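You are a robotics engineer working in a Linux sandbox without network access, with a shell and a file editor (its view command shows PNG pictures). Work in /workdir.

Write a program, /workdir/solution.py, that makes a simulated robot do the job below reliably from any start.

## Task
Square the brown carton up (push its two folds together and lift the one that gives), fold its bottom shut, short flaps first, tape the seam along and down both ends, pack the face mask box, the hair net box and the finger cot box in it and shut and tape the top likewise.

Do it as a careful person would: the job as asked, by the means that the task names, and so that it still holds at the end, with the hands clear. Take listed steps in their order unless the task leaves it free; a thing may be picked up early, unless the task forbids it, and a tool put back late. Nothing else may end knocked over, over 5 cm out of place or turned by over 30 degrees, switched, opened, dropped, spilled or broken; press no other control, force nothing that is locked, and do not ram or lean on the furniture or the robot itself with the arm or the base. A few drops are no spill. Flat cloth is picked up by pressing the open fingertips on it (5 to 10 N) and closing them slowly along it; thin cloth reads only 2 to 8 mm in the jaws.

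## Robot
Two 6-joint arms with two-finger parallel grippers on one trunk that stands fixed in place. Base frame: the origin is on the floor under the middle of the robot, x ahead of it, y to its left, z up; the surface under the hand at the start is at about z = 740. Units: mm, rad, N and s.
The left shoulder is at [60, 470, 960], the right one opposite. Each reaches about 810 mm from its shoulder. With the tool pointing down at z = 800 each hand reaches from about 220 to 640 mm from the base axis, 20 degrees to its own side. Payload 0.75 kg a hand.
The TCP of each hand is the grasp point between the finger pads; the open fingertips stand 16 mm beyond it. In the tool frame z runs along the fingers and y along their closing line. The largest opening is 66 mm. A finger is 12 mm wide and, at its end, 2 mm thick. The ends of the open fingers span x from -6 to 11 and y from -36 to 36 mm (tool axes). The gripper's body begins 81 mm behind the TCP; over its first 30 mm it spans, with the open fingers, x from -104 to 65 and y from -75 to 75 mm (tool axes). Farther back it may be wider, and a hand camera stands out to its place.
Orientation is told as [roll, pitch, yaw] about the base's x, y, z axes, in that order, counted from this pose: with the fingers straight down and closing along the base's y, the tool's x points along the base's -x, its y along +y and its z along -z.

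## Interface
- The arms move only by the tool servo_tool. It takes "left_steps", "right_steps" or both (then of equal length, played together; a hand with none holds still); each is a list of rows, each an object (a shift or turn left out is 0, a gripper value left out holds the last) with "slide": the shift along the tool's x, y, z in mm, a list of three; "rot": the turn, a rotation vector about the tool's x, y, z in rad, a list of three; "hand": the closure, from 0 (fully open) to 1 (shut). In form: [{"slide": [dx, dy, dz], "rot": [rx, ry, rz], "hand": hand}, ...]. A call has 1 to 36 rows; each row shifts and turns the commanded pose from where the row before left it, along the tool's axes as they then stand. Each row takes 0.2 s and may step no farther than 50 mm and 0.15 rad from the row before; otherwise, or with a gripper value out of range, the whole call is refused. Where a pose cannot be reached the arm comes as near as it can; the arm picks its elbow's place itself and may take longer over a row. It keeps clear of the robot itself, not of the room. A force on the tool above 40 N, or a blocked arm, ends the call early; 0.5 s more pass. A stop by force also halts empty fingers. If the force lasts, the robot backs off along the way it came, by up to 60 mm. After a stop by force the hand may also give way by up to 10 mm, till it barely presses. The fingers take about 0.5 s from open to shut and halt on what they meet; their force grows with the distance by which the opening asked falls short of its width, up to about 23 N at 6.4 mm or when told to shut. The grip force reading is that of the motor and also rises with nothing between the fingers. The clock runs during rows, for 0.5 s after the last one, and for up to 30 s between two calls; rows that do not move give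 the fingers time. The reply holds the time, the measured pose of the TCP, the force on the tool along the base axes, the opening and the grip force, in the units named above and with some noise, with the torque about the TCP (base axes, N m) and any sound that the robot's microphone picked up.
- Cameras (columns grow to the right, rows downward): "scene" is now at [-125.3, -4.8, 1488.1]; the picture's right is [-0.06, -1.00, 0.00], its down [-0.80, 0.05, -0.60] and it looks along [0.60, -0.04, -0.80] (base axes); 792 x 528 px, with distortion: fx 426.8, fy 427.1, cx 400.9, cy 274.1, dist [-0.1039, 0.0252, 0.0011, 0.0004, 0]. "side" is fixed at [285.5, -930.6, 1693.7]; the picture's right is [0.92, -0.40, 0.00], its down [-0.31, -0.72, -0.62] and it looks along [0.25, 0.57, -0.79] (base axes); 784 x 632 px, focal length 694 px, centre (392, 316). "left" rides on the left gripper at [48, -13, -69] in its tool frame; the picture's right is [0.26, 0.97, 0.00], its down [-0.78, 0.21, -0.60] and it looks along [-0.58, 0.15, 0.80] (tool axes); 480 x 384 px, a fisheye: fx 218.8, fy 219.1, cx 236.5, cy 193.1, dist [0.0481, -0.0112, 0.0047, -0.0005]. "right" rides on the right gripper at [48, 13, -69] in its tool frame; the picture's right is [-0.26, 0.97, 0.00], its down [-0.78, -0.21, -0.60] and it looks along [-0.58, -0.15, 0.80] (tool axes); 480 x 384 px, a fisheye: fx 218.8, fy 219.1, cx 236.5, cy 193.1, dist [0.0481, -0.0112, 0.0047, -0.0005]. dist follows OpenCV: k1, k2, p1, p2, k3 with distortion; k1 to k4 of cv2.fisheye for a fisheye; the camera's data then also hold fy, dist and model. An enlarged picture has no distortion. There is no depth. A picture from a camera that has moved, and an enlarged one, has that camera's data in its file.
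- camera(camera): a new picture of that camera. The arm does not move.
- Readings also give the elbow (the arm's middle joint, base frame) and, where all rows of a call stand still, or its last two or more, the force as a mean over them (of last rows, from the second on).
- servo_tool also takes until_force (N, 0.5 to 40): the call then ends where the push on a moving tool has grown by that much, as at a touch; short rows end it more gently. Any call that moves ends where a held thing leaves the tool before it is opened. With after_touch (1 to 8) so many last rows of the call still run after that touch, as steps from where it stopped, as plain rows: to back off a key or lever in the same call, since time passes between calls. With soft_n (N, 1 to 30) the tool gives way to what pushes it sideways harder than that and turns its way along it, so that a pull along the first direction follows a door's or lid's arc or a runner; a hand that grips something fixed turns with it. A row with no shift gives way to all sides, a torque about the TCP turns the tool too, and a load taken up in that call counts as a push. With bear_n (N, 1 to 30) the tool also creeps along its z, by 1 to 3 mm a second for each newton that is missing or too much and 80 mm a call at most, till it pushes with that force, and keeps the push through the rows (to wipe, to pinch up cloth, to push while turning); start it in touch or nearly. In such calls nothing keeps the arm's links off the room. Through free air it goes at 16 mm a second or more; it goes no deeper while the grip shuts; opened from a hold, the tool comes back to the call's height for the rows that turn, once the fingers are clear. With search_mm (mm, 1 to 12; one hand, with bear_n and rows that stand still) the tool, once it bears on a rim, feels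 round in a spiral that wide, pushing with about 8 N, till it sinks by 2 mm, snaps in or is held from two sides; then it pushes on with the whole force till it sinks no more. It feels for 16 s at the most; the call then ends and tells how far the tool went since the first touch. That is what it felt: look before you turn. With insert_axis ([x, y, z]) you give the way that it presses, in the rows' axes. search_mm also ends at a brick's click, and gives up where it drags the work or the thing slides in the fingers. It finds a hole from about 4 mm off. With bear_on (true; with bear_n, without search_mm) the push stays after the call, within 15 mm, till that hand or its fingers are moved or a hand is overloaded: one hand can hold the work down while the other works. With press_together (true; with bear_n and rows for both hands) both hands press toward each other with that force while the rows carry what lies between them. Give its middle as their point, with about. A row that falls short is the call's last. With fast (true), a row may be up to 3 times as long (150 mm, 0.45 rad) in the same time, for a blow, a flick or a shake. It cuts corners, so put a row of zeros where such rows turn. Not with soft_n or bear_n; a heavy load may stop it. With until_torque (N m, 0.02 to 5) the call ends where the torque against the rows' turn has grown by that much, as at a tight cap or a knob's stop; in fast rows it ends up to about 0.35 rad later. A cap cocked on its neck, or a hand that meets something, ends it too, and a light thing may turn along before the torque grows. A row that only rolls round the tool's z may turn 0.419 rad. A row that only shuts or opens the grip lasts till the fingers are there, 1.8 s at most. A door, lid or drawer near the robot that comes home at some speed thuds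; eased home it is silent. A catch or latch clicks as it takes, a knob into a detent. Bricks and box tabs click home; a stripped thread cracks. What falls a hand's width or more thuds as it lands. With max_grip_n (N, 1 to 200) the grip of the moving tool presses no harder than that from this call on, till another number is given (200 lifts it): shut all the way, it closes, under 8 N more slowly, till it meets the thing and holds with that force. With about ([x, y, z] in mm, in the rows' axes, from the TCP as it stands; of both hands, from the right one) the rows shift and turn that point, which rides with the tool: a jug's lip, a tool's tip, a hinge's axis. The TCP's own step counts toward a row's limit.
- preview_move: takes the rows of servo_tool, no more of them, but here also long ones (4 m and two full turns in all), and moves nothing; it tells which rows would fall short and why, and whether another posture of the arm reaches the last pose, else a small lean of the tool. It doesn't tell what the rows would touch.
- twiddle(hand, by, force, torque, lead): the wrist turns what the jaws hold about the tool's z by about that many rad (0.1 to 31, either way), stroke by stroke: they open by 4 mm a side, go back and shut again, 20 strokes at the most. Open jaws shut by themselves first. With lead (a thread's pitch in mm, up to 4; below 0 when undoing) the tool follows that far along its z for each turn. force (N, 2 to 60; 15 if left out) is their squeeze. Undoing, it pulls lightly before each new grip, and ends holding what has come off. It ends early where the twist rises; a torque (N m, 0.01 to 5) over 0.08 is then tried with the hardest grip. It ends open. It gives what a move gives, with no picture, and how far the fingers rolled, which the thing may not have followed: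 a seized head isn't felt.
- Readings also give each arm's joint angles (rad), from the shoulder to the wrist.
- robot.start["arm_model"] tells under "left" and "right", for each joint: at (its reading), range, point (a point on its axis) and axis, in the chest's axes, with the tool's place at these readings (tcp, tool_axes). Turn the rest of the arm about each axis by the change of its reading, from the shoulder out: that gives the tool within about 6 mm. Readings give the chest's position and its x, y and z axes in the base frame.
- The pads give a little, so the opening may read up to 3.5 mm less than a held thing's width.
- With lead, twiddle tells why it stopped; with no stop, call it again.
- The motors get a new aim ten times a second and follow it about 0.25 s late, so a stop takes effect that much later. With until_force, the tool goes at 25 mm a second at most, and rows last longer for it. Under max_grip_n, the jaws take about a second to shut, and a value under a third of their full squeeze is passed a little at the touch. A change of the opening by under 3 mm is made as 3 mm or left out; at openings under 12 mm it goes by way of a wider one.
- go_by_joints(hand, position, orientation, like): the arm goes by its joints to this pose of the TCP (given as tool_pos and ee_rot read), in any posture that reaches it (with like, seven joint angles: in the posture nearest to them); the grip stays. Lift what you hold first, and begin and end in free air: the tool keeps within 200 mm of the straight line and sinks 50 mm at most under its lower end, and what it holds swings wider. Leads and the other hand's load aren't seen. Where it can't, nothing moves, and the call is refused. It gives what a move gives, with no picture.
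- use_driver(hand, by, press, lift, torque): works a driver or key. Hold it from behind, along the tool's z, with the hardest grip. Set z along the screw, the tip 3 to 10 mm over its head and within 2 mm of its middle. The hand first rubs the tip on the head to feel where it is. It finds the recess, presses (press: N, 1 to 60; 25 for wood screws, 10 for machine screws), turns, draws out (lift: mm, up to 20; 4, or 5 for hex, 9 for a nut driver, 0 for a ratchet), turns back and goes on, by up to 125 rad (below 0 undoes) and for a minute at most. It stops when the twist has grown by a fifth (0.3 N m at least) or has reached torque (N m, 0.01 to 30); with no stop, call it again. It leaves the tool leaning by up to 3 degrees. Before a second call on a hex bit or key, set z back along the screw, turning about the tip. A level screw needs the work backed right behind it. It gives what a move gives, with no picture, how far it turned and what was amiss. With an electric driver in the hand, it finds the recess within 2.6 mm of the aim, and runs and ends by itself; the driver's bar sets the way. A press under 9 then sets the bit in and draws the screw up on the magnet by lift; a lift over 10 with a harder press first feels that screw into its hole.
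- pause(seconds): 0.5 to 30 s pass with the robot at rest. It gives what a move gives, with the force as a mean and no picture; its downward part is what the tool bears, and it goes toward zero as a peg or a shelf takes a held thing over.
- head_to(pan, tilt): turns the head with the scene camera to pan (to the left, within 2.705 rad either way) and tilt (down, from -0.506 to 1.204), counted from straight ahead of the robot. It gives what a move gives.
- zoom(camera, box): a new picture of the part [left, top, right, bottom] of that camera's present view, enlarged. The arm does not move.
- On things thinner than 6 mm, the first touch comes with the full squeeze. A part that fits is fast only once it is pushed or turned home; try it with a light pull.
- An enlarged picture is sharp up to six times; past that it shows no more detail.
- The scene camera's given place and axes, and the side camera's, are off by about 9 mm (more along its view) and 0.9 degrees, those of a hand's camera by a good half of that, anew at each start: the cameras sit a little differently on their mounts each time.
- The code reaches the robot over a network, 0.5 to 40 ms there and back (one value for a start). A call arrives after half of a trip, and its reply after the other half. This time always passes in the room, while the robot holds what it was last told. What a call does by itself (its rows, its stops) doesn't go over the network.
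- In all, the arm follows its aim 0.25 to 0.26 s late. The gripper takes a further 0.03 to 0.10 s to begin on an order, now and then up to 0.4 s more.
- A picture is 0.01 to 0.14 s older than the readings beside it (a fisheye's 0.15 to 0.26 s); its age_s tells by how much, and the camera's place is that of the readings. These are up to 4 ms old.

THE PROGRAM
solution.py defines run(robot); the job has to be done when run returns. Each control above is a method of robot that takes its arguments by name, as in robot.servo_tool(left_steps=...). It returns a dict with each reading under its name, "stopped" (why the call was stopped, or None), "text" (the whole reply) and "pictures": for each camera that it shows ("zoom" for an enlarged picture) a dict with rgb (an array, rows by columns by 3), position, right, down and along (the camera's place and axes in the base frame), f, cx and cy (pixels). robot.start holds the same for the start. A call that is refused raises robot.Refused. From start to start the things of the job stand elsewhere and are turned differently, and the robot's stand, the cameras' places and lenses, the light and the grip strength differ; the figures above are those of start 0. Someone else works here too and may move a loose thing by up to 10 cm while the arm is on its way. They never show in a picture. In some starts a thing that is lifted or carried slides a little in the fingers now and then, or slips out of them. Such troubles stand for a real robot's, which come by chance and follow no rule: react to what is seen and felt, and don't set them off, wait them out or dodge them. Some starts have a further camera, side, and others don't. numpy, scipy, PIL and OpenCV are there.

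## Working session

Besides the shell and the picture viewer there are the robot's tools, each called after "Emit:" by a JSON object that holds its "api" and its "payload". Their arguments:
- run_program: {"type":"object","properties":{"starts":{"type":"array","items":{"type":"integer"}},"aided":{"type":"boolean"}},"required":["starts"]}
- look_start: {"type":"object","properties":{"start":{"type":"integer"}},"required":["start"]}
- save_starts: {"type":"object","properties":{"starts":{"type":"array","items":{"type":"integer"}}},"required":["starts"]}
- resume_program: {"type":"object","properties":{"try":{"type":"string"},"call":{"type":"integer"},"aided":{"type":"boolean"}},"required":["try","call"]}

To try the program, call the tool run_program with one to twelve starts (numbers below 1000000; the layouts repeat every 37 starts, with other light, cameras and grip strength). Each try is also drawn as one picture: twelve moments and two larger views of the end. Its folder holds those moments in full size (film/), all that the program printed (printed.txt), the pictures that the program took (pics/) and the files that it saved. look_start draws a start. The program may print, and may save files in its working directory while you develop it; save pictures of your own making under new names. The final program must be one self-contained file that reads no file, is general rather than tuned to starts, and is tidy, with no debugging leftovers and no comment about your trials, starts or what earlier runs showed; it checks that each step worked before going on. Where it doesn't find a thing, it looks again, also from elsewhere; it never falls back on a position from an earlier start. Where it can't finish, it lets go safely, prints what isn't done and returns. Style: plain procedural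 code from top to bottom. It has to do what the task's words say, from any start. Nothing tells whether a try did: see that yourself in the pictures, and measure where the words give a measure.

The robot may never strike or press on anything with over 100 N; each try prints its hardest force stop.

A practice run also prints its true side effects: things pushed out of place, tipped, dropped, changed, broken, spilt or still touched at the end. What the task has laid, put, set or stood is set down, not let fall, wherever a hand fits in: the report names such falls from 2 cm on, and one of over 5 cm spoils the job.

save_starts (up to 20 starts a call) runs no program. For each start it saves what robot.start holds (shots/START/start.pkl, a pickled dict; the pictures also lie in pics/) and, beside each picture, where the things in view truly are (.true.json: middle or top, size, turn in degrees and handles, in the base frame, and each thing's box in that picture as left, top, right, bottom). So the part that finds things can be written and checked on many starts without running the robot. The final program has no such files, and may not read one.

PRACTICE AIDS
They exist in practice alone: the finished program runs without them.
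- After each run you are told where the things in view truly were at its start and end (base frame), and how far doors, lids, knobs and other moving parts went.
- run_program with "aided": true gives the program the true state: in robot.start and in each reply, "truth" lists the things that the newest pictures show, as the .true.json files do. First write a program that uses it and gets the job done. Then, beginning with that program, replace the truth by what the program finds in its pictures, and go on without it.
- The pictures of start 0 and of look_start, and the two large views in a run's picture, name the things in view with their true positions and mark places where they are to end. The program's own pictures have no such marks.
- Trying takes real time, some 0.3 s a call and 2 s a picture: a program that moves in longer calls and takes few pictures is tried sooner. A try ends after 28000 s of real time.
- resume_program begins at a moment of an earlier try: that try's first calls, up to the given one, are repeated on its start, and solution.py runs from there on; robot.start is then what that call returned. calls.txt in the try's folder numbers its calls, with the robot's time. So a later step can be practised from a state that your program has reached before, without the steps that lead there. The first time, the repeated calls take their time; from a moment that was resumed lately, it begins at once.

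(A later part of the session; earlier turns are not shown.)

```bash
cd /workdir; cat dev/s2.py dev/s3.py
```

```text
# ---------------------------------------------------------------- shutting one end

def on_flap(c, e, n, deg, r, off=0):
    """A point on the flap of the wall that faces n, folded in by deg: r from its crease and off above its middle plane."""
    crease = c + n * 121.75 + Z * 47 if abs(n @ e) > 0.5 else c + n * 86.75 + Z * 51
    return crease + (Z * cos(deg) - n * sin(deg)) * r + (n * cos(deg) + Z * sin(deg)) * off


def swing_flap(hand, place, n, angles, newtons, most):
    """Pushes the flap of the wall that faces n through the angles, with more force where the hand lags behind."""
    for first, deg in zip(angles, angles[1:]):
        way = -n * cos(deg) - Z * sin(deg)
        go(hand, *[place(d) for d in np.linspace(first, deg, 3)], step=10, rest=1, push=way * newtons)
        for _ in range(4):
            behind = (aim(hand)[0] - pose(hand)[0]) @ way
            if behind < 5 or newtons >= most:
                break
            newtons = min(most, newtons + 0.25 * behind)
            go(hand, aim(hand), rest=1, push=way * newtons)
        newtons += 0.25 * min(behind, 0); note('swing %d %.1f lag %.0f' % (deg, newtons, behind))
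        if behind > 15:
            raise Failed('a flap does not fold')


def caging(c, e, h, tilt=0, opening=3.5):
    """The right hand astride the back flap, its inner fingertip h above the crease."""
    a, M = np.cross(Z, e), turn(e, tilt)
    return in_line('right', on_flap(c, e, a, 0, 0) + e * 62 + M @ (Z * h - a * (opening / 2 - 1.75)), M @ -a)


def fold_short_flaps(c, e, creased):
    """Folds both short flaps and leans the back flap over them. Ends with the right hand holding the back flap."""
    a = np.cross(Z, e)
    S['things']['carton'] = upright(c, e, (126, 90, 137))

    def right(deg, off):
        return tip(on_flap(c, e, e, deg, np.interp(deg, (0, 45), (62, 70)), off) - a * 52, turn(e, -22) @ lean(e, np.interp(deg, (0, 90), (30, 0))))

    def left(deg, off, across=-8):
        return reaching('left', on_flap(c, e, -e, deg, 56 + 8 * (across > 0), off) + a * across, 50)

    pinch = tip(on_flap(c, e, -a, 0, 61) - e * 60, lean(-e, 40))
    travel('left', backed(pinch, 70), grip=30)
    travel('right', shifted(right(0, 40), Z * 30), grip=0)
    go('left', backed(pinch, 40))
    settle('left')
    go('left', pinch, step=10, rest=1)
    jaws('left', 0, max_grip_n=200); note('pinched', ['left'])
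    go('right', right(0, 15))
    swing_flap('right', lambda deg: right(deg, 5), e, (0, 20, 50, 80, 108), 4, 9)
    go('right', *[right(d, 8) for d in (85, 65, 45)], step=20, push=NOTHING)
    go('right', (vec(*right(45, 8)[0][:2], caging(c, e, 102)[0][2]), lean(e, 0)), caging(c, e, 102), grip=30)
    settle('right')
    go('right', caging(c, e, 58), step=12, rest=1)
    jaws('right', 0, max_grip_n=200); note('back', ['right'])
    jaws('left', 40)
    go('left', backed(pinch, 80))
    if not creased:
        go('left', left(0, 45, 0), left(0, 30, 50), left(0, 15, 50), grip=0)
        swing_flap('left', lambda deg: left(deg, 5, 50), -e, (0, 20, 50, 78), 3.5, 9)
        go('left', *[left(d, 8, 50) for d in (60, 40, 25)], step=20, push=NOTHING)
    go('left', shifted(left(30, 25), Z * 30 * creased), grip=16)
    go('left', left(30, 10))
    go('left', *[left(d, 4) for d in np.linspace(40, 92, 7)], step=12, rest=2, push=-Z * 6); note('left', ['left'])
    go('right', caging(c, e, 58, 0, 24), grip=30, rest=2)
    go('right', caging(c, e, -6, 0, 24), step=8, rest=2, push=-Z * 4); note('cage', ['right'])
    go('right', *[caging(c, e, -6, t, 24) for t in np.linspace(7, 56, 8)], spin=0.07, rest=1, push=-Z * 6); note('tilt', ['right'])
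    go('left', left(80, 8), left(80, 15), shifted(left(80, 15), Z * 20), step=10, push=NOTHING)
    go('left', shifted(left(80, 15), Z * 90 - e * 120)); note('off')


def fold_long_flaps(c, e):
    """Brings the back flap down, then the front flap. Ends with the left fingers pressing on both."""
    a = np.cross(Z, e)

    def nip(deg, out=0):
        return tip(on_flap(c, e, a, deg, 62) - e * (101 + out), frame(e, x=a * sin(deg) - Z * cos(deg)))

    def leaving(r):
        return in_line('right', on_flap(c, e, a, 43, r, -4) + e * 62, turn(e, 36) @ -a)

    def press(deg, off):
        return tip(on_flap(c, e, a, deg, 54, off) + e * 5, lean(-a, 0))

    def front(deg, off):
        return reaching('left', on_flap(c + slid, e, -a, deg, np.interp(deg, (40, 90), (70, 62)), off) + a * 31 - e * 72, 50)

    travel('left', nip(43, 70), grip=44)
    go('left', nip(43, 35))
    settle('left')
    go('left', nip(43), step=10, rest=1)
    jaws('left', 0); note('nip', ['left'])
    go('right', leaving(10), step=8, spin=0.08, push=NOTHING, grip=40)
    go('right', leaving(60), leaving(120), step=15); note('out')
    go('left', *[nip(d) for d in (50, 60, 70, 78)], spin=0.08, rest=2); note('rolled', ['left'])
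    S['things']['carton'] = upright(c, e, (126, 90, 80))
    S['things']['flap'] = upright(c - a * 87 + Z * 94, e, (120, 10, 46))
    travel('right', shifted(press(80, 10), Z * 70))
    go('right', press(80, 15))
    settle('right')
    go('right', press(80, 2), step=6, rest=1, push=-Z * 5); note('on', ['right'])
    jaws('left', 10)
    go('left', nip(78, 40), step=10)
    go('right', press(90, 2), step=6, rest=1, push=-Z * 17); note('down', ['right'])
    slid = (pose('right')[0] - aim('right')[0]) * vec(1, 1, 0)
    go('left', nip(60, 80))
    travel('left', shifted(front(0, 28), Z * 30 - e * 100), grip=60)
    go('left', shifted(front(0, 28), Z * 30 - e * 75), front(0, 28))
    go('left', front(0, 6), step=10)
    swing_flap('left', lambda deg: front(deg, 2), -a, (0, 12, 30, 50, 70, 86), 6.5, 13)
    go('left', front(90, 2), rest=2, push=-Z * 16); note('straddle', ['left'])
    go('right', shifted(press(90, 2), Z * 60), step=10, push=NOTHING); note('away')
    del S['things']['flap']
    S['things']['carton'] = upright(vec(*c[:2], TABLE), e, (126, 90, c[2] + 55 - TABLE))

# ---------------------------------------------------------------- the tape gun

ROLLER, BALANCE, PIVOT, SPOT = vec(105, -57, 0), vec(-60, -12, 0), vec(0, 0, 8), vec(-110, -27, 1)
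HANGING = vec(-128, -27, 1, -44, 0, 0)
GUN = vec(*[(29 * cos(d), 29 * sin(d), 0, 32) for d in range(0, 360, 60)], (60, -40, 0, 34), (105, -50, 0, 30), (-70, -27, 0, 19), (-170, -27, 0, 19))


def gun_in_hand(grip):
    """The gun's hub and axes in the tool's frame. A grip is the spot of the handle under the pads,
    the fingers' angle to the handle, and two angles of play."""
    axes = lean(-X, 90 - grip[3]).T @ turn(Z, grip[4]) @ turn(X, grip[5])
    return PIVOT - axes @ grip[:3], axes


def hold_gun(grip):
    hub, axes = gun_in_hand(grip)
    S['grip'], S['load']['right'], S['point']['right'] = grip, (0.45, hub + axes @ BALANCE), hub + axes @ ROLLER
    S['held']['right'] = np.column_stack([hub + GUN[:, :3] @ axes.T, GUN[:, 3]])


def find_held_gun():
    """Measures how the gun sits in the right hand."""
    def placed(grip):
        hub, axes = gun_in_hand(grip)
        return p + R @ hub, R @ axes

    p, R = pose('right')
    pic, tried = look(around(gun_solids(*placed(S['grip'])), 50)), []
    for deg in (0, -12, 12, -26, 26):
        tried.append(fit(pic, gun_in(pic), lambda x: drawn(pic, gun_solids(*placed(x))), S['grip'] * (1, 0, 1, 1, 0, 0) + (0, -27, 0, deg, 0, 0),
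                         (10, 4, 4, 6, 1.2, 2), (48, 24, 12, 6, 3), lambda x: drawn(pic, gun_covers(*placed(x)))))
        if tried[-1][2] < 0.4:
            break
    grip, _, bad = min(tried, key=lambda t: t[2]); gun_note(pic, grip, bad, placed)
    if bad > 0.6:
        raise Failed('the tape gun cannot be seen in the hand')
    hold_gun(grip)


def over_gun(place, spot=SPOT, dip=0, tilt=5, slid=0):
    """The hand's pose, leaning back by tilt, when the gun points down by dip and its nose has slid back on the table."""
    hub, axes = lying_gun(place)
    nose = vec(117, 0, (TABLE - hub[2]) * S['side'])
    return tip(hub + axes @ (nose - X * slid + turn(Y, dip * S['side']) @ (spot - nose)), lean(-heading(place[2]), tilt), PIVOT)


def raising(place):
    """The poses that raise the lying gun till it hangs nose down."""
    way = [over_gun(place, SPOT, dip, 5 + dip * 0.3, 1.2 * min(dip, 45)) for dip in (0, 15, 30, 45, 60, 75)]
    return way + [(way[-1][0] + Z * 50, R) for R in (way[-1][1], lean(-heading(place[2]), 45 + 7 * S['side']))]


def laying(place, grip):
    """The poses that stand the hanging gun on its nose and lower it on its side."""
    def at(dip, up=0):
        return shifted(over_gun(place, grip[:3], dip, 90 - dip - np.interp(dip, (0, 72), (88, grip[3]))), Z * up)

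    return [at(82, 80), at(72, 25)] + [at(dip) for dip in (72, 58, 45, 30, 15, 5)] + [at(0, -2)]


def gun_room(place):
    """Whether a place is on the table, and how far the gun would be from the other things there, as a merit."""
    hub, axes = lying_gun(place)
    yield 1 if on_table([hub + axes @ vec(*p, 0) for p in ((-110, -50), (0, -80), (120, -90), (60, 60))]) else -9
    B = np.column_stack([hub + GUN[:, :3] @ axes.T, GUN[:, 3]])
    yield gap_to(B, [block for name, block in S['things'].items() if 'gun' not in name and name != 'table']) / 25


def gun_ground(place, poses):
    """The nearest place to which the gun can slide from the given one, and where the arm is at ease in poses(ground)."""
    def cost(ground):
        return np.linalg.norm(place_change(place, ground) * (1, 1.3, 2.5)) / 600

    def merit(ground):
        yield from gun_room(ground)
        yield slack('right', poses(ground))[0] / 0.2
        yield 1 + min(0, slack('right', [over_gun(x) for x in np.linspace(place, ground, 7)])[0]) * 50
        yield 1 + min(min(gun_room(x)) for x in np.linspace(place, ground, 7)) - min(0, *gun_room(place))

    grounds = [vec(*place) + (x, y, yaw) for x in range(-150, 181, 30) for y in range(-180, 121, 30) for yaw in range(-165, 166, 15)]
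    ground = best_of(grounds, cost, merit); plan_note('ground', ground, cost, merit)
    return ground


def grip_gun():
    """Grips the handle of the lying gun lightly from above; returns where the gun lies."""
    def hover(hub, u):
        enter('right', [backed(over_gun(S['place']['tape gun']), mm) for mm in (90, 0)], grip=56, rest=2)

    for _ in range(3):
        hovering(find_gun(free=['right']), find_gun, hover, 'right', ['right'])
        place = S['place']['tape gun']
        go('right', backed(over_gun(place), 45))
        settle('right')
        go('right', over_gun(place), step=10, rest=1)
        settle('right')
        jaws('right', 0, max_grip_n=8); note('gripped', ['right'])
        if 15 < width('right') < 28:
            for name in gun_blocks(place):
                del S['things'][name]
            S.setdefault('home', place)
            return place
        leave_gun(place)
    raise Failed('the tape gun was missed')


def slide_gun(start, goal, spot=SPOT):
    """Slides the gripped gun along the table."""
    change = place_change(start, goal)
    if np.abs(change).max() > 1:
        way = [shifted(over_gun(start + change * t, spot), Z * 3) for t in np.linspace(0, 1, 7)]
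        go('right', *way, over_gun(goal, spot), step=12, spin=0.06, rest=2, grip=0, max_grip_n=200); note('slid', ['right'])


def leave_gun(place):
    jaws('right', 56)
    go('right', backed(aim('right'), 90), step=15)
    S['things'].update(gun_blocks(place))
    S['place']['tape gun'] = vec(*place)


def take_gun():
    """Lifts the gun by its handle so lightly that it swings nose down, then grips it hard."""
    place = grip_gun()
    ground = gun_ground(place, raising)
    slide_gun(place, ground)
    if np.abs(ground - place).max() > 1:
        leave_gun(ground)
        ground = grip_gun()
    way = raising(ground)
    hold_gun(vec(*SPOT, 40 * S['side'], 0, 0))
    go('right', *way[1:-2], step=12)
    hold_gun(HANGING)
    S['side'] = 1
    go('right', *way[-2:], step=12, spin=0.06, rest=2)
    jaws('right', 0, max_grip_n=200); note('hard', ['right'])
    find_held_gun()


def put_gun(place):
    """Lays the gun on its side and slides it to a place, again if a look shows that it doesn't lie there."""
    ground = gun_ground(place, lambda ground: laying(ground, S['grip']))
    enter('right', laying(ground, S['grip']), pace=0.06, rest=2)
    find_held_gun()
    way = laying(ground, S['grip'])
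    go('right', *way[:2], step=20, spin=0.08)
    go('right', way[2], step=6); note('nose', ['right'])
    unload('right')
    go('right', *way[3:-1], step=12, spin=0.08)
    go('right', way[-1], step=5, rest=2); note('laid', ['right'])
    slide_gun(ground, place, S['grip'][:3])
    for _ in range(3):
        leave_gun(place)
        park('right')
        find_gun()
        if np.linalg.norm(place_change(S['place']['tape gun'], place) * (1, 1, 2)) < 25:
            return
        slide_gun(grip_gun(), place)
    leave_gun(place)


# ---------------------------------------------------------------- taping

def gun_at(c, e, s, h, dip):
    """The right hand's pose with the roller s along the seam and h above it, the handle leaning ahead by dip."""
    u, w = -Z * cos(dip) - e * sin(dip), np.cross(Z, e)
    G = np.column_stack([u, np.cross(w, u), w])
    hub, axes = gun_in_hand(S['grip'])
    return c + e * s + w * (S['aside'] - 3 * cos(dip)) + Z * (52.75 + h) - G @ (ROLLER + axes.T @ hub), G @ axes.T


def carry_gun(c, e, *stations, step=25):
    go('right', *[gun_at(c, e, *s) for s in stations], step=step, spin=0.08, rest=2)


def stroke(c, e, start, end, dip, push, rips):
    """Rolls tape from start to end; again, harder and a little to either side, until it is heard to rip off the roll."""
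    way, off, aside = unit(end - start), -unit(vec(push @ e, push[2])) * 26, S['aside']
    for more, shift in ((1, 0), (1.2, -8), (1.2, 8), (1.4, 0), (1.3, -20), (1.3, 20)):
        S['aside'], S['heard'] = np.clip(aside + shift, -22, 22), []
        go('right', gun_at(c, e, *(start + off), dip), step=12, rest=1)
        settle('right', within=3); gnote(c, e, start + off)
        go('right', gun_at(c, e, *start, dip), step=6, rest=2, push=push * more); gnote(c, e, start)
        go('right', gun_at(c, e, *end, dip), step=4, rest=1)
        last = end + way * np.clip(lag('right') @ (e * way[0] + Z * way[1]), 0, 20)
        go('right', gun_at(c, e, *last, dip), step=4, rest=1); gnote(c, e, end)
        laid = ' '.join(S['heard']).count('rip')
        go('right', gun_at(c, e, *(last + off), dip), step=8, push=NOTHING)
        if laid >= rips:
            return
    S['aside'] = aside
    raise Failed('the tape does not stick')


def brace(c, e):
    """Presses the left fingertips on the back flap, clear of the gun's way, so that the carton doesn't slide."""
    a = np.cross(Z, e)
    at = tip(c - e * 80 + a * 65 + Z * 55, lean(-e * cos(40) + a * sin(40), 52))
    travel('left', shifted(at, Z * 30), grip=24)
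    settle('left')
    go('left', at, step=6, rest=2, push=-Z * 21); note('brace', ['left'])


def back_up(c, e):
    """Stands the left fingertips against the left wall, so that the carton doesn't give way to a push on the right one."""
    at = tip(c - e * 123 + Z * 22, lean(-e, 65))
    travel('left', shifted(at, -e * 35), grip=64)
    settle('left')
    go('left', at, step=6, rest=1); note('backing', ['left'])


def let_up():
    go('left', shifted(aim('left'), Z * 35), step=8, push=NOTHING)


def tack(c, e):
    """Joins the long flaps by a short strip, so that the left hand can leave the seam."""
    enter('right', [gun_at(c, e, *s) for s in ((200, 70, 25), (-35, 55, 45), (95, 4, 45))], pace=0.06)
    carry_gun(c, e, (-35, 55, 45))
    find_held_gun()
    stroke(c, e, vec(-40, 4), vec(85, 4), 45, -Z * 5, 3)
    S['tacked'] = True


def lay_strip(c, e):
    """Lays one strip up the left wall, along the seam and down the right wall."""
    enter('right', [gun_at(c, e, *s) for s in ((60, 130, 30), (-100, 70, 0), (-165, -30, -8))], pace=0.06, rest=2)
    find_held_gun()
    let_up()
    brace(c, e)
    carry_gun(c, e, (-100, 70, 0), (-165, 45, -8), (-165, -34, -8), step=20)
    stroke(c, e, vec(-124, -33), vec(-124, 3), -8, e * 9, 2)
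    carry_gun(c, e, (-155, 0, -8), (-150, 34, 0), step=12)
    stroke(c, e, vec(-104, 11), vec(118, 11), 10, -Z * 5, 6)
    carry_gun(c, e, (130, 42, 30), (145, 42, 84), step=20)
    let_up()
    back_up(c, e)
    find_held_gun()
    carry_gun(c, e, (160, 25, 84), step=12)
    stroke(c, e, vec(133, -6), vec(133, -42), 84, -e * 10, 2)
    carry_gun(c, e, (240, -10, 50), (260, 40, 20), step=20)
    go('left', backed(aim('left'), 50), step=12)


def tape_run(pic, start, along, across, length):
    """The share of a line on the carton on which the picture shows tape."""
    P = start + np.arange(6, length, 4)[:, None, None] * along + np.arange(-64, 65, 4)[:, None] * across
    colour = np.log(sampled(pic, pic['smooth'], P) + 5)
    middle, sides = np.median(colour[:, 13:20], 1), [np.median(colour[:, k:k + 5], 1) for k in (0, 28)]
    unlike = np.min([np.linalg.norm(middle - side, axis=1) for side in sides], axis=0); tape_note(pic, P, unlike)
    return np.mean(unlike > 0.09)


def is_taped(z):
    """Looks whether tape lies along the seam and down both end walls."""
    park(*HANDS)
    c, e, _, _ = find_standing(z, [90] * 4)
    a, top = np.cross(Z, e), c + Z * 53
    runs = [tape_run(look(corners(upright(top, e, (130, 95, 5)))), top - e * 120, e, a, 236)]
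    for h in HANDS:
        n = -e * SIDE[h]
        travel(h, tip(top + n * 225 + Z * 50, lean(n, 55)), grip=66, rest=3)
        runs.append(tape_run(hand_look(h), top + n * 123.5 - Z * 4, -Z, a, 46))
    return min(runs) > 0.89


def tape(z, rest):
    """Tapes the shut end, on which the left hand presses till it is tacked, and lays the gun down."""
    if not S['tacked']:
        go('left', aim('left'), rest=1, push=-Z * 16)
    if holding('right') and width('right') < 15:
        unload('right')
    if holding('right'):
        go('right', shifted(aim('right'), Z * 70), step=12, push=NOTHING)
        put_gun(S[rest])
    c, e, _, _ = find_standing(z, [90] * 4, free=['right'])
    S['things']['carton'], S['aside'] = upright(vec(*c[:2], TABLE), e, (126, 90, z + 55 - TABLE)), 0
    take_gun()
    if not S['tacked']:
        tack(c, e)
    lay_strip(c, e)
    put_gun(S[rest])
    if not is_taped(z):
        raise Failed('the tape does not lie along the seam and down both ends')
```

```bash
cd /workdir; cat dev/s4.py; cat tools/dry_more.py; cat tools/all.sh; ls tools
```

```text
# ---------------------------------------------------------------- turning over and packing

def flipping_rolls(hand):
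    """The right hand rolls the carton either way round, while it spins on the left fingertips."""
    if hand == 'left':
        return [lambda e, t: lean(-e, 82)]
    return [lambda e, t, way=way: turn(e, way * 180 * (1 - t)) @ lean(e, 99 - 18 * t) for way in (-1, 1)]


def flipping_stations(c, e, c2, e2):
    return turning_stations(vec(*c[:2], BOTTOM_UP - 24), e, vec(*c2[:2], UPRIGHT + 24), e2, 915)


def gun_rest():
    """A place for the gun, its present one if that will do, where it is not in the way of turning the carton over."""
    def cost(place):
        return np.linalg.norm(place_change(S['place']['tape gun'], place) * (1, 1, 2)) / 1500

    def merit(place):
        yield from gun_room(place)
        S['things'].update(gun_blocks(place))
        yield best_roll('right', flipping_rolls('right'), flipping_stations(*S['work'], *S['work'])[::2])[0] / 0.7
        yield min(slack('right', raising(place))[0], slack('right', laying(place, HANGING))[0]) / 0.2

    things = dict(S['things'])
    S['things']['carton'] = upright(S['work'][0] + Z * BOTTOM_UP, S['work'][1], (126, 90, 137))
    place = best_of([S['place']['tape gun']] + [vec(x, y, yaw) for x in range(400, 561, 20) for y in range(-680, -440, 20) for yaw in (0, 20)], cost, merit); plan_note('gun', place, cost, merit)
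    S['things'] = things
    return place


def flip(c2, e2):
    """Turns the carton on its taped bottom."""
    park(*HANDS)
    c, e, _, _ = find_standing(BOTTOM_UP, [90] * 4)
    S['things']['carton'] = upright(vec(*c[:2], TABLE), e, (126, 90, 190))
    move([aim('left')], [aim('right')], grip={'left': 0, 'right': 60})
    turn_over({h: flipping_rolls(h) for h in HANDS}, flipping_stations(c, e, c2, e2))
    S['things']['carton'], S['place']['carton'] = upright(vec(*c2[:2], UPRIGHT), e2, (126, 90, 140)), vec(*c2[:2], azimuth(e2))


def size_of(name):
    return S['size'].get(name, BOXES[name])


def hold_box(hand, name, centre, axes):
    """Notes where a box is in a hand's own frame; axes has its length, width and height as columns."""
    p, R = pose(hand)
    centre = centre + axes[:, 1] * ((p - centre) @ axes[:, 1])
    S['box'] = R.T @ (centre - p), R.T @ axes
    S['held'][hand] = np.array([np.r_[R.T @ (centre + axes[:, 0] * k * (BOXES[name][0] / 2 - 22) - p), 36] for k in (-1, 0, 1)])


def box_at(centre, axes):
    """The pose of the hand that has the box, for the box to be at a place."""
    R = axes @ S['box'][1].T
    return centre - R @ S['box'][0], R


def in_carton(p):
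    c, axes, half = S['things']['carton']
    return bool((np.abs(axes @ (p - c)) < half)[:2].all())


def box_grips(name, b, d):
    """The ways to grip a box, the best first: its ease, the hand, the level direction that the hand leans to, and by how much.
    The left hand leans outward on one end and leaves the other end to the right hand, which alone reaches into the carton."""
    def worth(comfort, hand, n, tilt):
        return comfort / 50 + (min(comfort, 0.12) * 5 + tilt / 50 if hand == 'left' else min(comfort, 0.5) * 3.1)

    grips = [('right', n, 0) for n in (d, -d)] + [('left', n, tilt) for tilt in (52, 45, 35) for n in (d, -d) if not in_carton(b)]
    if in_carton(b):
        grips = [g for g in grips if g[1] @ (b - S['things']['carton'][0]) >= 0]
    eases = [ease(g[0], [shifted(on_box(name, b, *g), Z * up) for up in (70, 0)], 66, ('table', 'tray', name) + ('carton',) * in_carton(b))[0] for g in grips]; say('grips', np.round(eases, 1))
    return [g for _, g in sorted(zip(eases, grips), key=lambda t: -worth(t[0], *t[1]))]


def on_box(name, b, hand, n, tilt):
    return b + n * (min(54 - tilt / 2, BOXES[name][0] / 2 - 17) if hand == 'left' else -28) + Z * 5, lean(n, tilt)


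def grasp(hand, name):
    """Shuts a hand gently on a box; the opening tells which side of it is up."""
    jaws(hand, 0, max_grip_n=10); bnote('gripped', name, hand)
    if not BOXES[name][2] - 6 < width(hand) < BOXES[name][1] + 5:
        raise Failed('the %s box was missed' % name)
    S['size'][name] = BOXES[name][[0, 1, 2] if width(hand) + 1 > BOXES[name][1:].mean() else [0, 2, 1]]


def pick_box(name):
    def hover(b, d):
        grip[:] = next(g for g in box_grips(name, b, d) if g[0] == hand)
        enter(hand, [shifted(on_box(name, b, *grip), Z * up) for up in (height, 0)], grip=66, rest=3)

    grip, (b, d) = [], find_box(name)
    hand, height = box_grips(name, b, d)[0][0], 200 if in_carton(b) else 70
    b, d = hovering((b, d), lambda **options: find_box(name, **options), hover, hand)
    n, axes = d * np.sign(d @ grip[1]), S['things'][name][1].T
    at = on_box(name, b, hand, n, grip[2])
    go(hand, shifted(at, Z * (height - 25)))
    settle(hand)
    go(hand, at, step=10, rest=1)
    settle(hand)
    grasp(hand, name)
    del S['things'][name]
    hold_box(hand, name, b, axes if n @ d > 0 else axes * (-1, -1, 1))
    go(hand, shifted(at, Z * (height + 10)), step=15); bnote('lifted', name, hand)


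def find_held_box(name, hand, pic):
    """Measures where a box is that a hand holds; returns its middle and axes."""
    def placed(x):
        return p + R @ S['box'][0] + axes @ x[:3], axes @ rotm(np.radians(x[3:]))

    def draw(x):
        return drawn(pic, [corners(slab(placed(x)[0], placed(x)[1].T, size_of(name) / 2))])

    p, R = pose(hand)
    axes = R @ S['box'][1]
    x, _, bad = fit(pic, box_in(pic, name, p[2] + 15), draw, np.zeros(6), (10, 3, 5, 2, 7, 2), (24, 24, 12, 6, 3)); held_note(name, pic, draw(x), x, bad, placed(x)[0])
    return placed(x * (bad < 0.6))


def hand_over(name):
    """Shows the box to the right hand, which takes it by its free end."""
    def taking(back):
        return centre + axes @ vec(-27 - back, 0, 6 + back * 0.65), axes @ lean(X, 0)

    centre, axes = vec(390, 10, 950), turn(X, 18) @ level(Y)
    travel('left', box_at(centre, axes), pace=0.08)
    travel('right', (centre + axes @ vec(-72, 0, 88), axes @ turn(Y, -30) @ lean(X, 0)), grip=66)
    settle('left')
    drive({'right': [S['q']['right']] * 2})
    centre, axes = find_held_box(name, 'left', hand_look('right'))
    go('right', taking(40))
    settle('right'); bnote('shown', name, 'left')
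    go('right', taking(0), step=10, rest=1)
    settle('right')
    grasp('right', name)
    hold_box('right', name, centre, axes)
    unload('left')
    jaws('left', 66)
    go('left', backed(aim('left'), 110), step=20); bnote('taken', name, 'right')


def berth(name):
    """Where a box goes in the carton, along it and above its floor: the first one left, another on it if the flaps will shut, and one right."""
    taken = list(S['packed'].values())
    if not taken:
        return -52, 0
    first = size_of(next(iter(S['packed'])))[2]
    if not any(floor for _, floor in taken) and (first + size_of(name)[2] < 87 or len(taken) > 1):
        return -52, first
    return 63, 0


def stow(name, c, e):
    """Lowers the box in the right hand into the carton, lets go, and looks whether it lies there."""
    def at(s, z):
        return box_at(c + n * s + Z * (z + size_of(name)[2] / 2 - 45), level(n))

    along, floor = berth(name)
    n = e * np.sign(along)
    enter('right', [at(40, 215), at(abs(along), floor)], pace=0.08)
    go('right', at(40, 130), step=15)
    settle('right'); bnote('over', name, 'right')
    go('right', at(40, 100), at(abs(along), 90), at(abs(along), floor + 12), step=10); bnote('in', name, 'right')
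    go('right', at(abs(along), floor - 3), step=4, rest=1); bnote('down', name, 'right')
    jaws('right', 66)
    unload('right')
    S['place'][name + ' box'] = vec(*(c + e * along)[:2], azimuth(e))
    go('right', at(abs(along), floor + 45), at(40, 130), at(40, 200), step=15, rest=2); bnote('left', name, 'right')
    pic, top = hand_look('right'), c + e * along + Z * (floor + size_of(name)[2] - 45)
    share = sampled(pic, box_in(pic, name, top[2]), top + table_grid(range(-15, 16, 5), range(-15, 16, 5), 0)).mean(); held_note(name, pic, drawn(pic, [corners(upright(top, e, (15, 15, 1)))]), vec(share * 100), 0, top)
    if share < 0.3:
        raise Failed('the %s box is not seen in the carton' % name)
    S['packed'][name] = along, floor


def pack(name):
    """Takes a box from wherever it is, on the table or in a hand, and lays it in the carton."""
    for h in HANDS:
        if holding(h) and width(h) < 25:
            unload(h)
            S['fallen'].add(name)
    for h in HANDS[::-1]:
        if not holding(h):
            if width(h) < 60:
                jaws(h, 66)
                go(h, backed(aim(h), 60), step=15)
            park(h)
    c, e, _, _ = find_standing(UPRIGHT, [0] * 4, free=[h for h in HANDS if not holding(h)])
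    S['things']['carton'] = upright(c, e, (126, 90, 140))
    if not any(map(holding, HANDS)):
        pick_box(name)
    if holding('left'):
        hand_over(name)
    stow(name, c, e)
N.update(find_held_gun=lambda:0,tape_run=lambda *a:1,hand_look=lambda h:None,gnote=lambda *a:0,bnote=lambda *a:0,note=lambda *a:0,held_note=lambda *a:0,box_in=lambda *a:0,sampled=lambda *a:np.ones(1),drawn=lambda *a:0)
def fhb(name,hand,pic):
    p,R=N['pose'](hand); return p+R@S['box'][0],R@S['box'][1]
N['find_held_box']=fhb
w0=N['width']
def width(h):
    f=sys._getframe(1); caller=f.f_code.co_name
    return 22 if caller=='grip_gun' else N['BOXES'][f.f_locals['name']][1]-1 if caller=='grasp' else w0(h)
N['width']=width
sq=N['square_up']
def square_up(*a):
    pose=N['pose']; N['pose']=lambda h:N['aim'](h) if sys._getframe(1).f_code.co_name=='lag' else pose(h)
    r=sq(*a); N['pose']=pose; return r
N['square_up']=square_up
#!/bin/bash
# all.sh SHOW [layouts]: dry run on layouts
export SHOW=$1; shift
L=${@:-$(seq 0 36)}
printf '%s\n' $L | OMP_NUM_THREADS=1 xargs -P2 -I{} sh -c 'python3 /workdir/tools/dry.py {} > /tmp/dry_{}.txt 2>&1'
for n in $L; do echo "#$n $(awk '!s[substr($0,index($0," "))]++' /tmp/dry_$n.txt | cut -c1-${W:-110} | head -${H:-8} | tr '\n' '|')"; done
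all.sh
calfit.py
calmod.py
calsight.py
caltest.py
chroma.py
dry.py
dry_more.py
lay.py
log.py
m.py
mont.py
ov.py
pic.py
plot.py
q.py
reh.py
res.py
rp.py
sh.py
stiff.py
strokes.py
sub.py
top.py
vt1.py
```

```bash
cd /workdir; cat tools/dry.py; cat tools/res.py tools/sub.py; cat tools/rp.py
```

```text
"""Kinematic dry run of solution.py: dry.py START | dry.py RUN CALL"""
import sys,pickle,glob,io,contextlib,os,traceback,numpy as np
from scipy.spatial.transform import Rotation
N={'DRY':1}; exec(compile(open('/workdir/solution.py').read(),'solution.py','exec'),N)
os.chdir('/tmp')
class Fake:
    Refused=ValueError
    def __init__(s):
        s.truth=[]
        if len(sys.argv)>2:
            run=glob.glob('/workdir/runs/'+sys.argv[1]+'*')[0]; n=int(run.split('start')[-1])%37
            for l in pickle.load(open(run+'/log.pkl','rb')):
                if 'left_tool_pos' in l[0]: s.start=l[0]
                if l[0].get('truth'): s.truth=l[0]['truth']
                if pickle.loads(l[2])['n']==int(sys.argv[2]): break
            s.pics=pickle.load(open(f'/workdir/shots/{n}/start.pkl','rb'))['pictures']; s.sent=dict(pickle.loads(l[2])['sent'])
        else:
            s.start=pickle.load(open(f'/workdir/shots/{int(sys.argv[1])%37}/start.pkl','rb')); s.pics=s.start['pictures']; s.sent=None
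            import json
            T={}
            for f in glob.glob(f'/workdir/shots/{int(sys.argv[1])%37}/pics/*.true.json'):
                for t in json.load(open(f))['things']: T[t['name']]=t
            s.truth=s.start['truth']=list(T.values())
        s.r={k:v for k,v in s.start.items() if k!='pictures'}; s.n=0; s.t=0; s.warned=set()
        if s.sent is None: s.sent={h:(np.array(s.r[h+'_tool_pos']),Rotation.from_euler('xyz',s.r[h+'_ee_rot']).as_matrix()@N['DOWN']) for h in N['HANDS']}
    def reply(s,**k): s.n+=1; return dict(s.r,stopped=None,truth=s.truth,heard=', '.join(['rip']*9),**k)
    def warn(s,m):
        if (s.n,m[:12]) not in s.warned: s.warned.add((s.n,m[:12])); print('DRY call',N['S'].get('n',0)+1,m,file=sys.stderr)
    def clash(s,h,q):
        S=N['S']; q=q+S['bias'][h]+N['sag'](h,q); p,R=N['tool_at'](h,q); w=s.r[h+'_grip_width']/2
        parts={'finger':[(x,y*(w+t),z) for x,t,z in ((-3,2,16),(8,2,16),(-15,25,-35),(20,25,-35),(-26,10,-55),(30,10,-55)) for y in(-1,1)],
          'rail':[(x,y,z) for x in(-20,20) for y in(-75,0,75) for z in(-81,-106)],'bracket':[(x,y,z) for x in(-70,-112) for y in(-21,21) for z in(-100,-140)],
          'cam':[(65,y,z) for y in(-28,28) for z in(-75,-97)],'wrist':[(x,y,-200) for x in(-35,35) for y in(-35,35)]}
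        for n,P in parts.items():
            P=p+np.array(P,float)@R.T
            if P[:,2].min()<(725 if n=='finger' else 742): s.warn('%s %s table %.0f'%(h[0],n,P[:,2].min()))
            for t in s.truth:
                if t['name'].endswith(' box') and t['centre'][2]<770:
                    d=P-np.array(t['centre']); a=np.radians(t.get('yaw',t.get('turn',0))); u=d[:,0]*np.cos(a)+d[:,1]*np.sin(a); v=-d[:,0]*np.sin(a)+d[:,1]*np.cos(a)
                    if not(n=='finger' and w<20) and ((abs(u)<t['size'][0]/2)&(abs(v)<t['size'][1]/2)&(d[:,2]<t['size'][2]/2)).any(): s.warn('%s %s box'%(h[0],n))
    def servo_tool(s,**k):
        for h in N['HANDS']:
            rows=k.get(h+'_steps',[])
            for row in rows:
                p,R=s.sent[h]; p=p+R@np.array(row.get('slide',[0,0,0])); R=R@N['rotm'](row.get('rot',[0,0,0])); s.sent[h]=(p,R)
                q0=np.delete(s.r[h+'_joint angles'],2); q=N['arm_joints'](h,p,R,q0)
                if q is None: s.warn(h+' reach'); continue
                if (q<N['LIMITS'][:,0]).any() or (q>N['LIMITS'][:,1]).any(): s.warn(h+' limit %s'%q.round(2))
                if np.abs(q-q0).max()>.45: s.warn(h+' jump %s %s'%(q0.round(2),q.round(2)))
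                s.r[h+'_joint angles']=list(np.insert(q,2,0)); s.r[h+'_tool_pos']=list(p); s.r[h+'_ee_rot']=list(Rotation.from_matrix(R@N['DOWN']).as_euler('xyz'))
                if 'hand' in row: s.r[h+'_grip_width']=66*(1-row['hand'])
                s.clash(h,q)
        s.t+=.5+.2*max(len(k.get(h+'_steps',[])) for h in N['HANDS'])
        return s.reply()
    def go_by_joints(s,hand,position,orientation,like):
        s.sent[hand]=(np.array(position),Rotation.from_euler('xyz',orientation).as_matrix()@N['DOWN']); s.r[hand+'_joint angles']=like
        return s.servo_tool(**{hand+'_steps':[{}]})
    def camera(s,camera): return s.reply(pictures={camera:s.pics[camera]})
    def zoom(s,camera,box): return s.reply(pictures={'zoom':s.pics[camera]})
    def pause(s,**k): return s.reply()
    def head_to(s,**k): return s.reply()
f=Fake()
import json
lay=int(sys.argv[1])%37 if len(sys.argv)==2 else int(glob.glob('/workdir/runs/'+sys.argv[1]+'*')[0].split('start')[-1])%37
T={}
for g in glob.glob(f'/workdir/shots/{lay}/pics/*.true.json'):
    for t in json.load(open(g))['things']: T[t['name']]=t
S=N['S']; vec,unit,azimuth,heading=N['vec'],N['unit'],N['azimuth'],N['heading']
def locate(name,solids,seen_in,spread=(),rest=(),**k):
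    if name not in S['place']:
        if name=='carton':
            lw,bw=vec(*T['brown carton left wall']['centre']),vec(*T['brown carton back wall']['centre']); x=(*(lw+unit(bw-lw)*120)[:2],azimuth(bw-lw))
        elif name=='tape gun':
            t=T.get('red tape gun') or {'centre':[373,-550,765],'handles':[[279,-567,769]]}
            if 'red tape gun' not in T and lay in (0,12,25): S['place'][name]=vec(*{0:(459,-488,0),12:(553,-559,25),25:(371,-448,11)}[lay]); return S['place'][name]
            u=heading(azimuth(vec(*t['centre'])-t['handles'][0])-10.3)
            x=(*(vec(*t['handles'][0])+u*127.5+np.cross([0,0,1],u)*27)[:2],azimuth(u))
        else: x=(*T[name]['centre'][:2],T[name]['yaw'])
        S['place'][name]=vec(*x)
    x=np.r_[S['place'][name],rest]; solids(x); return x
def find_things():
    N['find_gun'](); [N['find_box'](n) for n in N['BOXES']]; t=T.get('order tray') or dict(centre=[*T['hair net box']['centre'][:2],745],yaw=T['hair net box']['yaw'],size=[170,290,11])
    S['things']['tray']=N['upright'](t['centre'],heading(t['yaw']),vec(*t['size'])/2); S['things'].pop('clutter',None)
S['head']={'along':vec(.6,0,-.8)}
def survey(views): locate('carton',lambda x:0,0,0); N['find_flat']()
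edge={12:330,19:300,33:295,4:280}.get(lay,200)
N.update(locate=locate,find_things=find_things,survey=survey,look=lambda p:None,face_table=lambda:0,map_table=lambda:0,on_table=lambda P:all(p[0]-8>edge for p in P),log_reply=lambda r:S.update(n=S.get('n',0)+1))
if os.path.exists('/workdir/tools/dry_more.py'): exec(open('/workdir/tools/dry_more.py').read())
try:
    out=io.StringIO()
    with contextlib.redirect_stdout(out): N['run'](f)
    [print(l) for l in N['SAID'] if any(k in l for k in os.environ.get('SHOW','FAILED').split(','))]
    print('dry ok',f.n,'calls %.0f s'%f.t)
except Exception: print(''.join(traceback.format_exc().splitlines(True)[-9:])[-900:])
import sys,pickle,base64,subprocess,glob
run,call=sys.argv[1],int(sys.argv[2])
run=glob.glob('/workdir/runs/'+run+'*')[0]
L=pickle.load(open(run+'/log.pkl','rb'))
st=None
for i,l in enumerate(L):
    s=pickle.loads(l[2]) if len(l)>2 else {'aim':l[1],'n':i+1}
    if 'left_tool_pos' in l[0]: last=l[0]
    if s['n']==call: st=s; break
subprocess.run(['/workdir/mk.sh']+sys.argv[3:])
open('/workdir/solution.py','a').write('\nSTATE = %r\nLAST = %r\n'%(base64.b64encode(pickle.dumps(st)),base64.b64encode(pickle.dumps(last))))
print(run.split('/')[-1],call)
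subprocess.run(['python3','/workdir/tools/dry.py',sys.argv[1],sys.argv[2]])
def sub(f, a, b, n=1):
    f = '/workdir/' + f
    s = open(f).read()
    assert s.count(a) == n, (f, a[:60], s.count(a))
    open(f, 'w').write(s.replace(a, b))
"""offline replay of pictures: exec this, then load(run, call) -> developed picture, with S as it was"""
import pickle,glob,json,os,sys,time
src=''.join(open('/workdir/dev/%s.py'%f).read() for f in ('base','v','f','cal','dbg','s1','s2','s3','s4')); exec(src)
exec(open('/workdir/tools/mont.py').read().split("if __name__")[0])
np.set_printoptions(suppress=True,linewidth=200,precision=2)
log_reply=lambda r:None
LOGS={}
def rundir(run): return glob.glob('/workdir/runs/'+run)[0] if glob.glob('/workdir/runs/'+run) else glob.glob('/workdir/runs/'+run+'*')[0]
def state(run,call):
    d=rundir(run)
    if d not in LOGS: LOGS[d]=[(l[0],pickle.loads(l[2])) for l in pickle.load(open(d+'/log.pkl','rb'))]
    for r,s in LOGS[d]:
        if 'left_tool_pos' in r: last=r
        if 'truth' in r: tr=r['truth']
        if s['n']==call: break
    S.clear(); S.update(pickle.loads(pickle.dumps(s))); S['last']=last
    try: S['truth']=tr
    except NameError: pass
    return d
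def rawpic(d,call):
    C=[int(l.split()[0]) for l in open(d+'/calls.txt') if l.split()[-1] in ('zoom','camera')]; f=sorted(glob.glob(d+'/pics/*.png'),key=lambda f:int(f.split('/')[-1].split('_')[0]))[C.index(call)-len(C)]; p=json.load(open(f[:-3]+'json')); p['rgb']=cv2.imread(f)[:,:,::-1].copy()
    for k in ('position','right','down','along'): p[k]=np.array(p[k],float)
    return f.split('_')[-1][:-4],p
class One:
    def __init__(s,k,p): s.r={'pictures':{k:p}}
    def zoom(s,**k): return s.r
    def camera(s,**k): return s.r
def load(run,call):
    d=state(run,call); k,p=rawpic(d,call); S['robot']=One(k,p)
    return look(WHOLE_TABLE) if k=='zoom' else hand_look(k)
def show(ims,cols=3,w=560,names=None):
    mont([cv2.resize(i,(w,int(w*i.shape[0]/i.shape[1])),interpolation=cv2.INTER_AREA) for i in ims],cols,1,'/workdir/view/m.png',names or ['']*len(ims))
```

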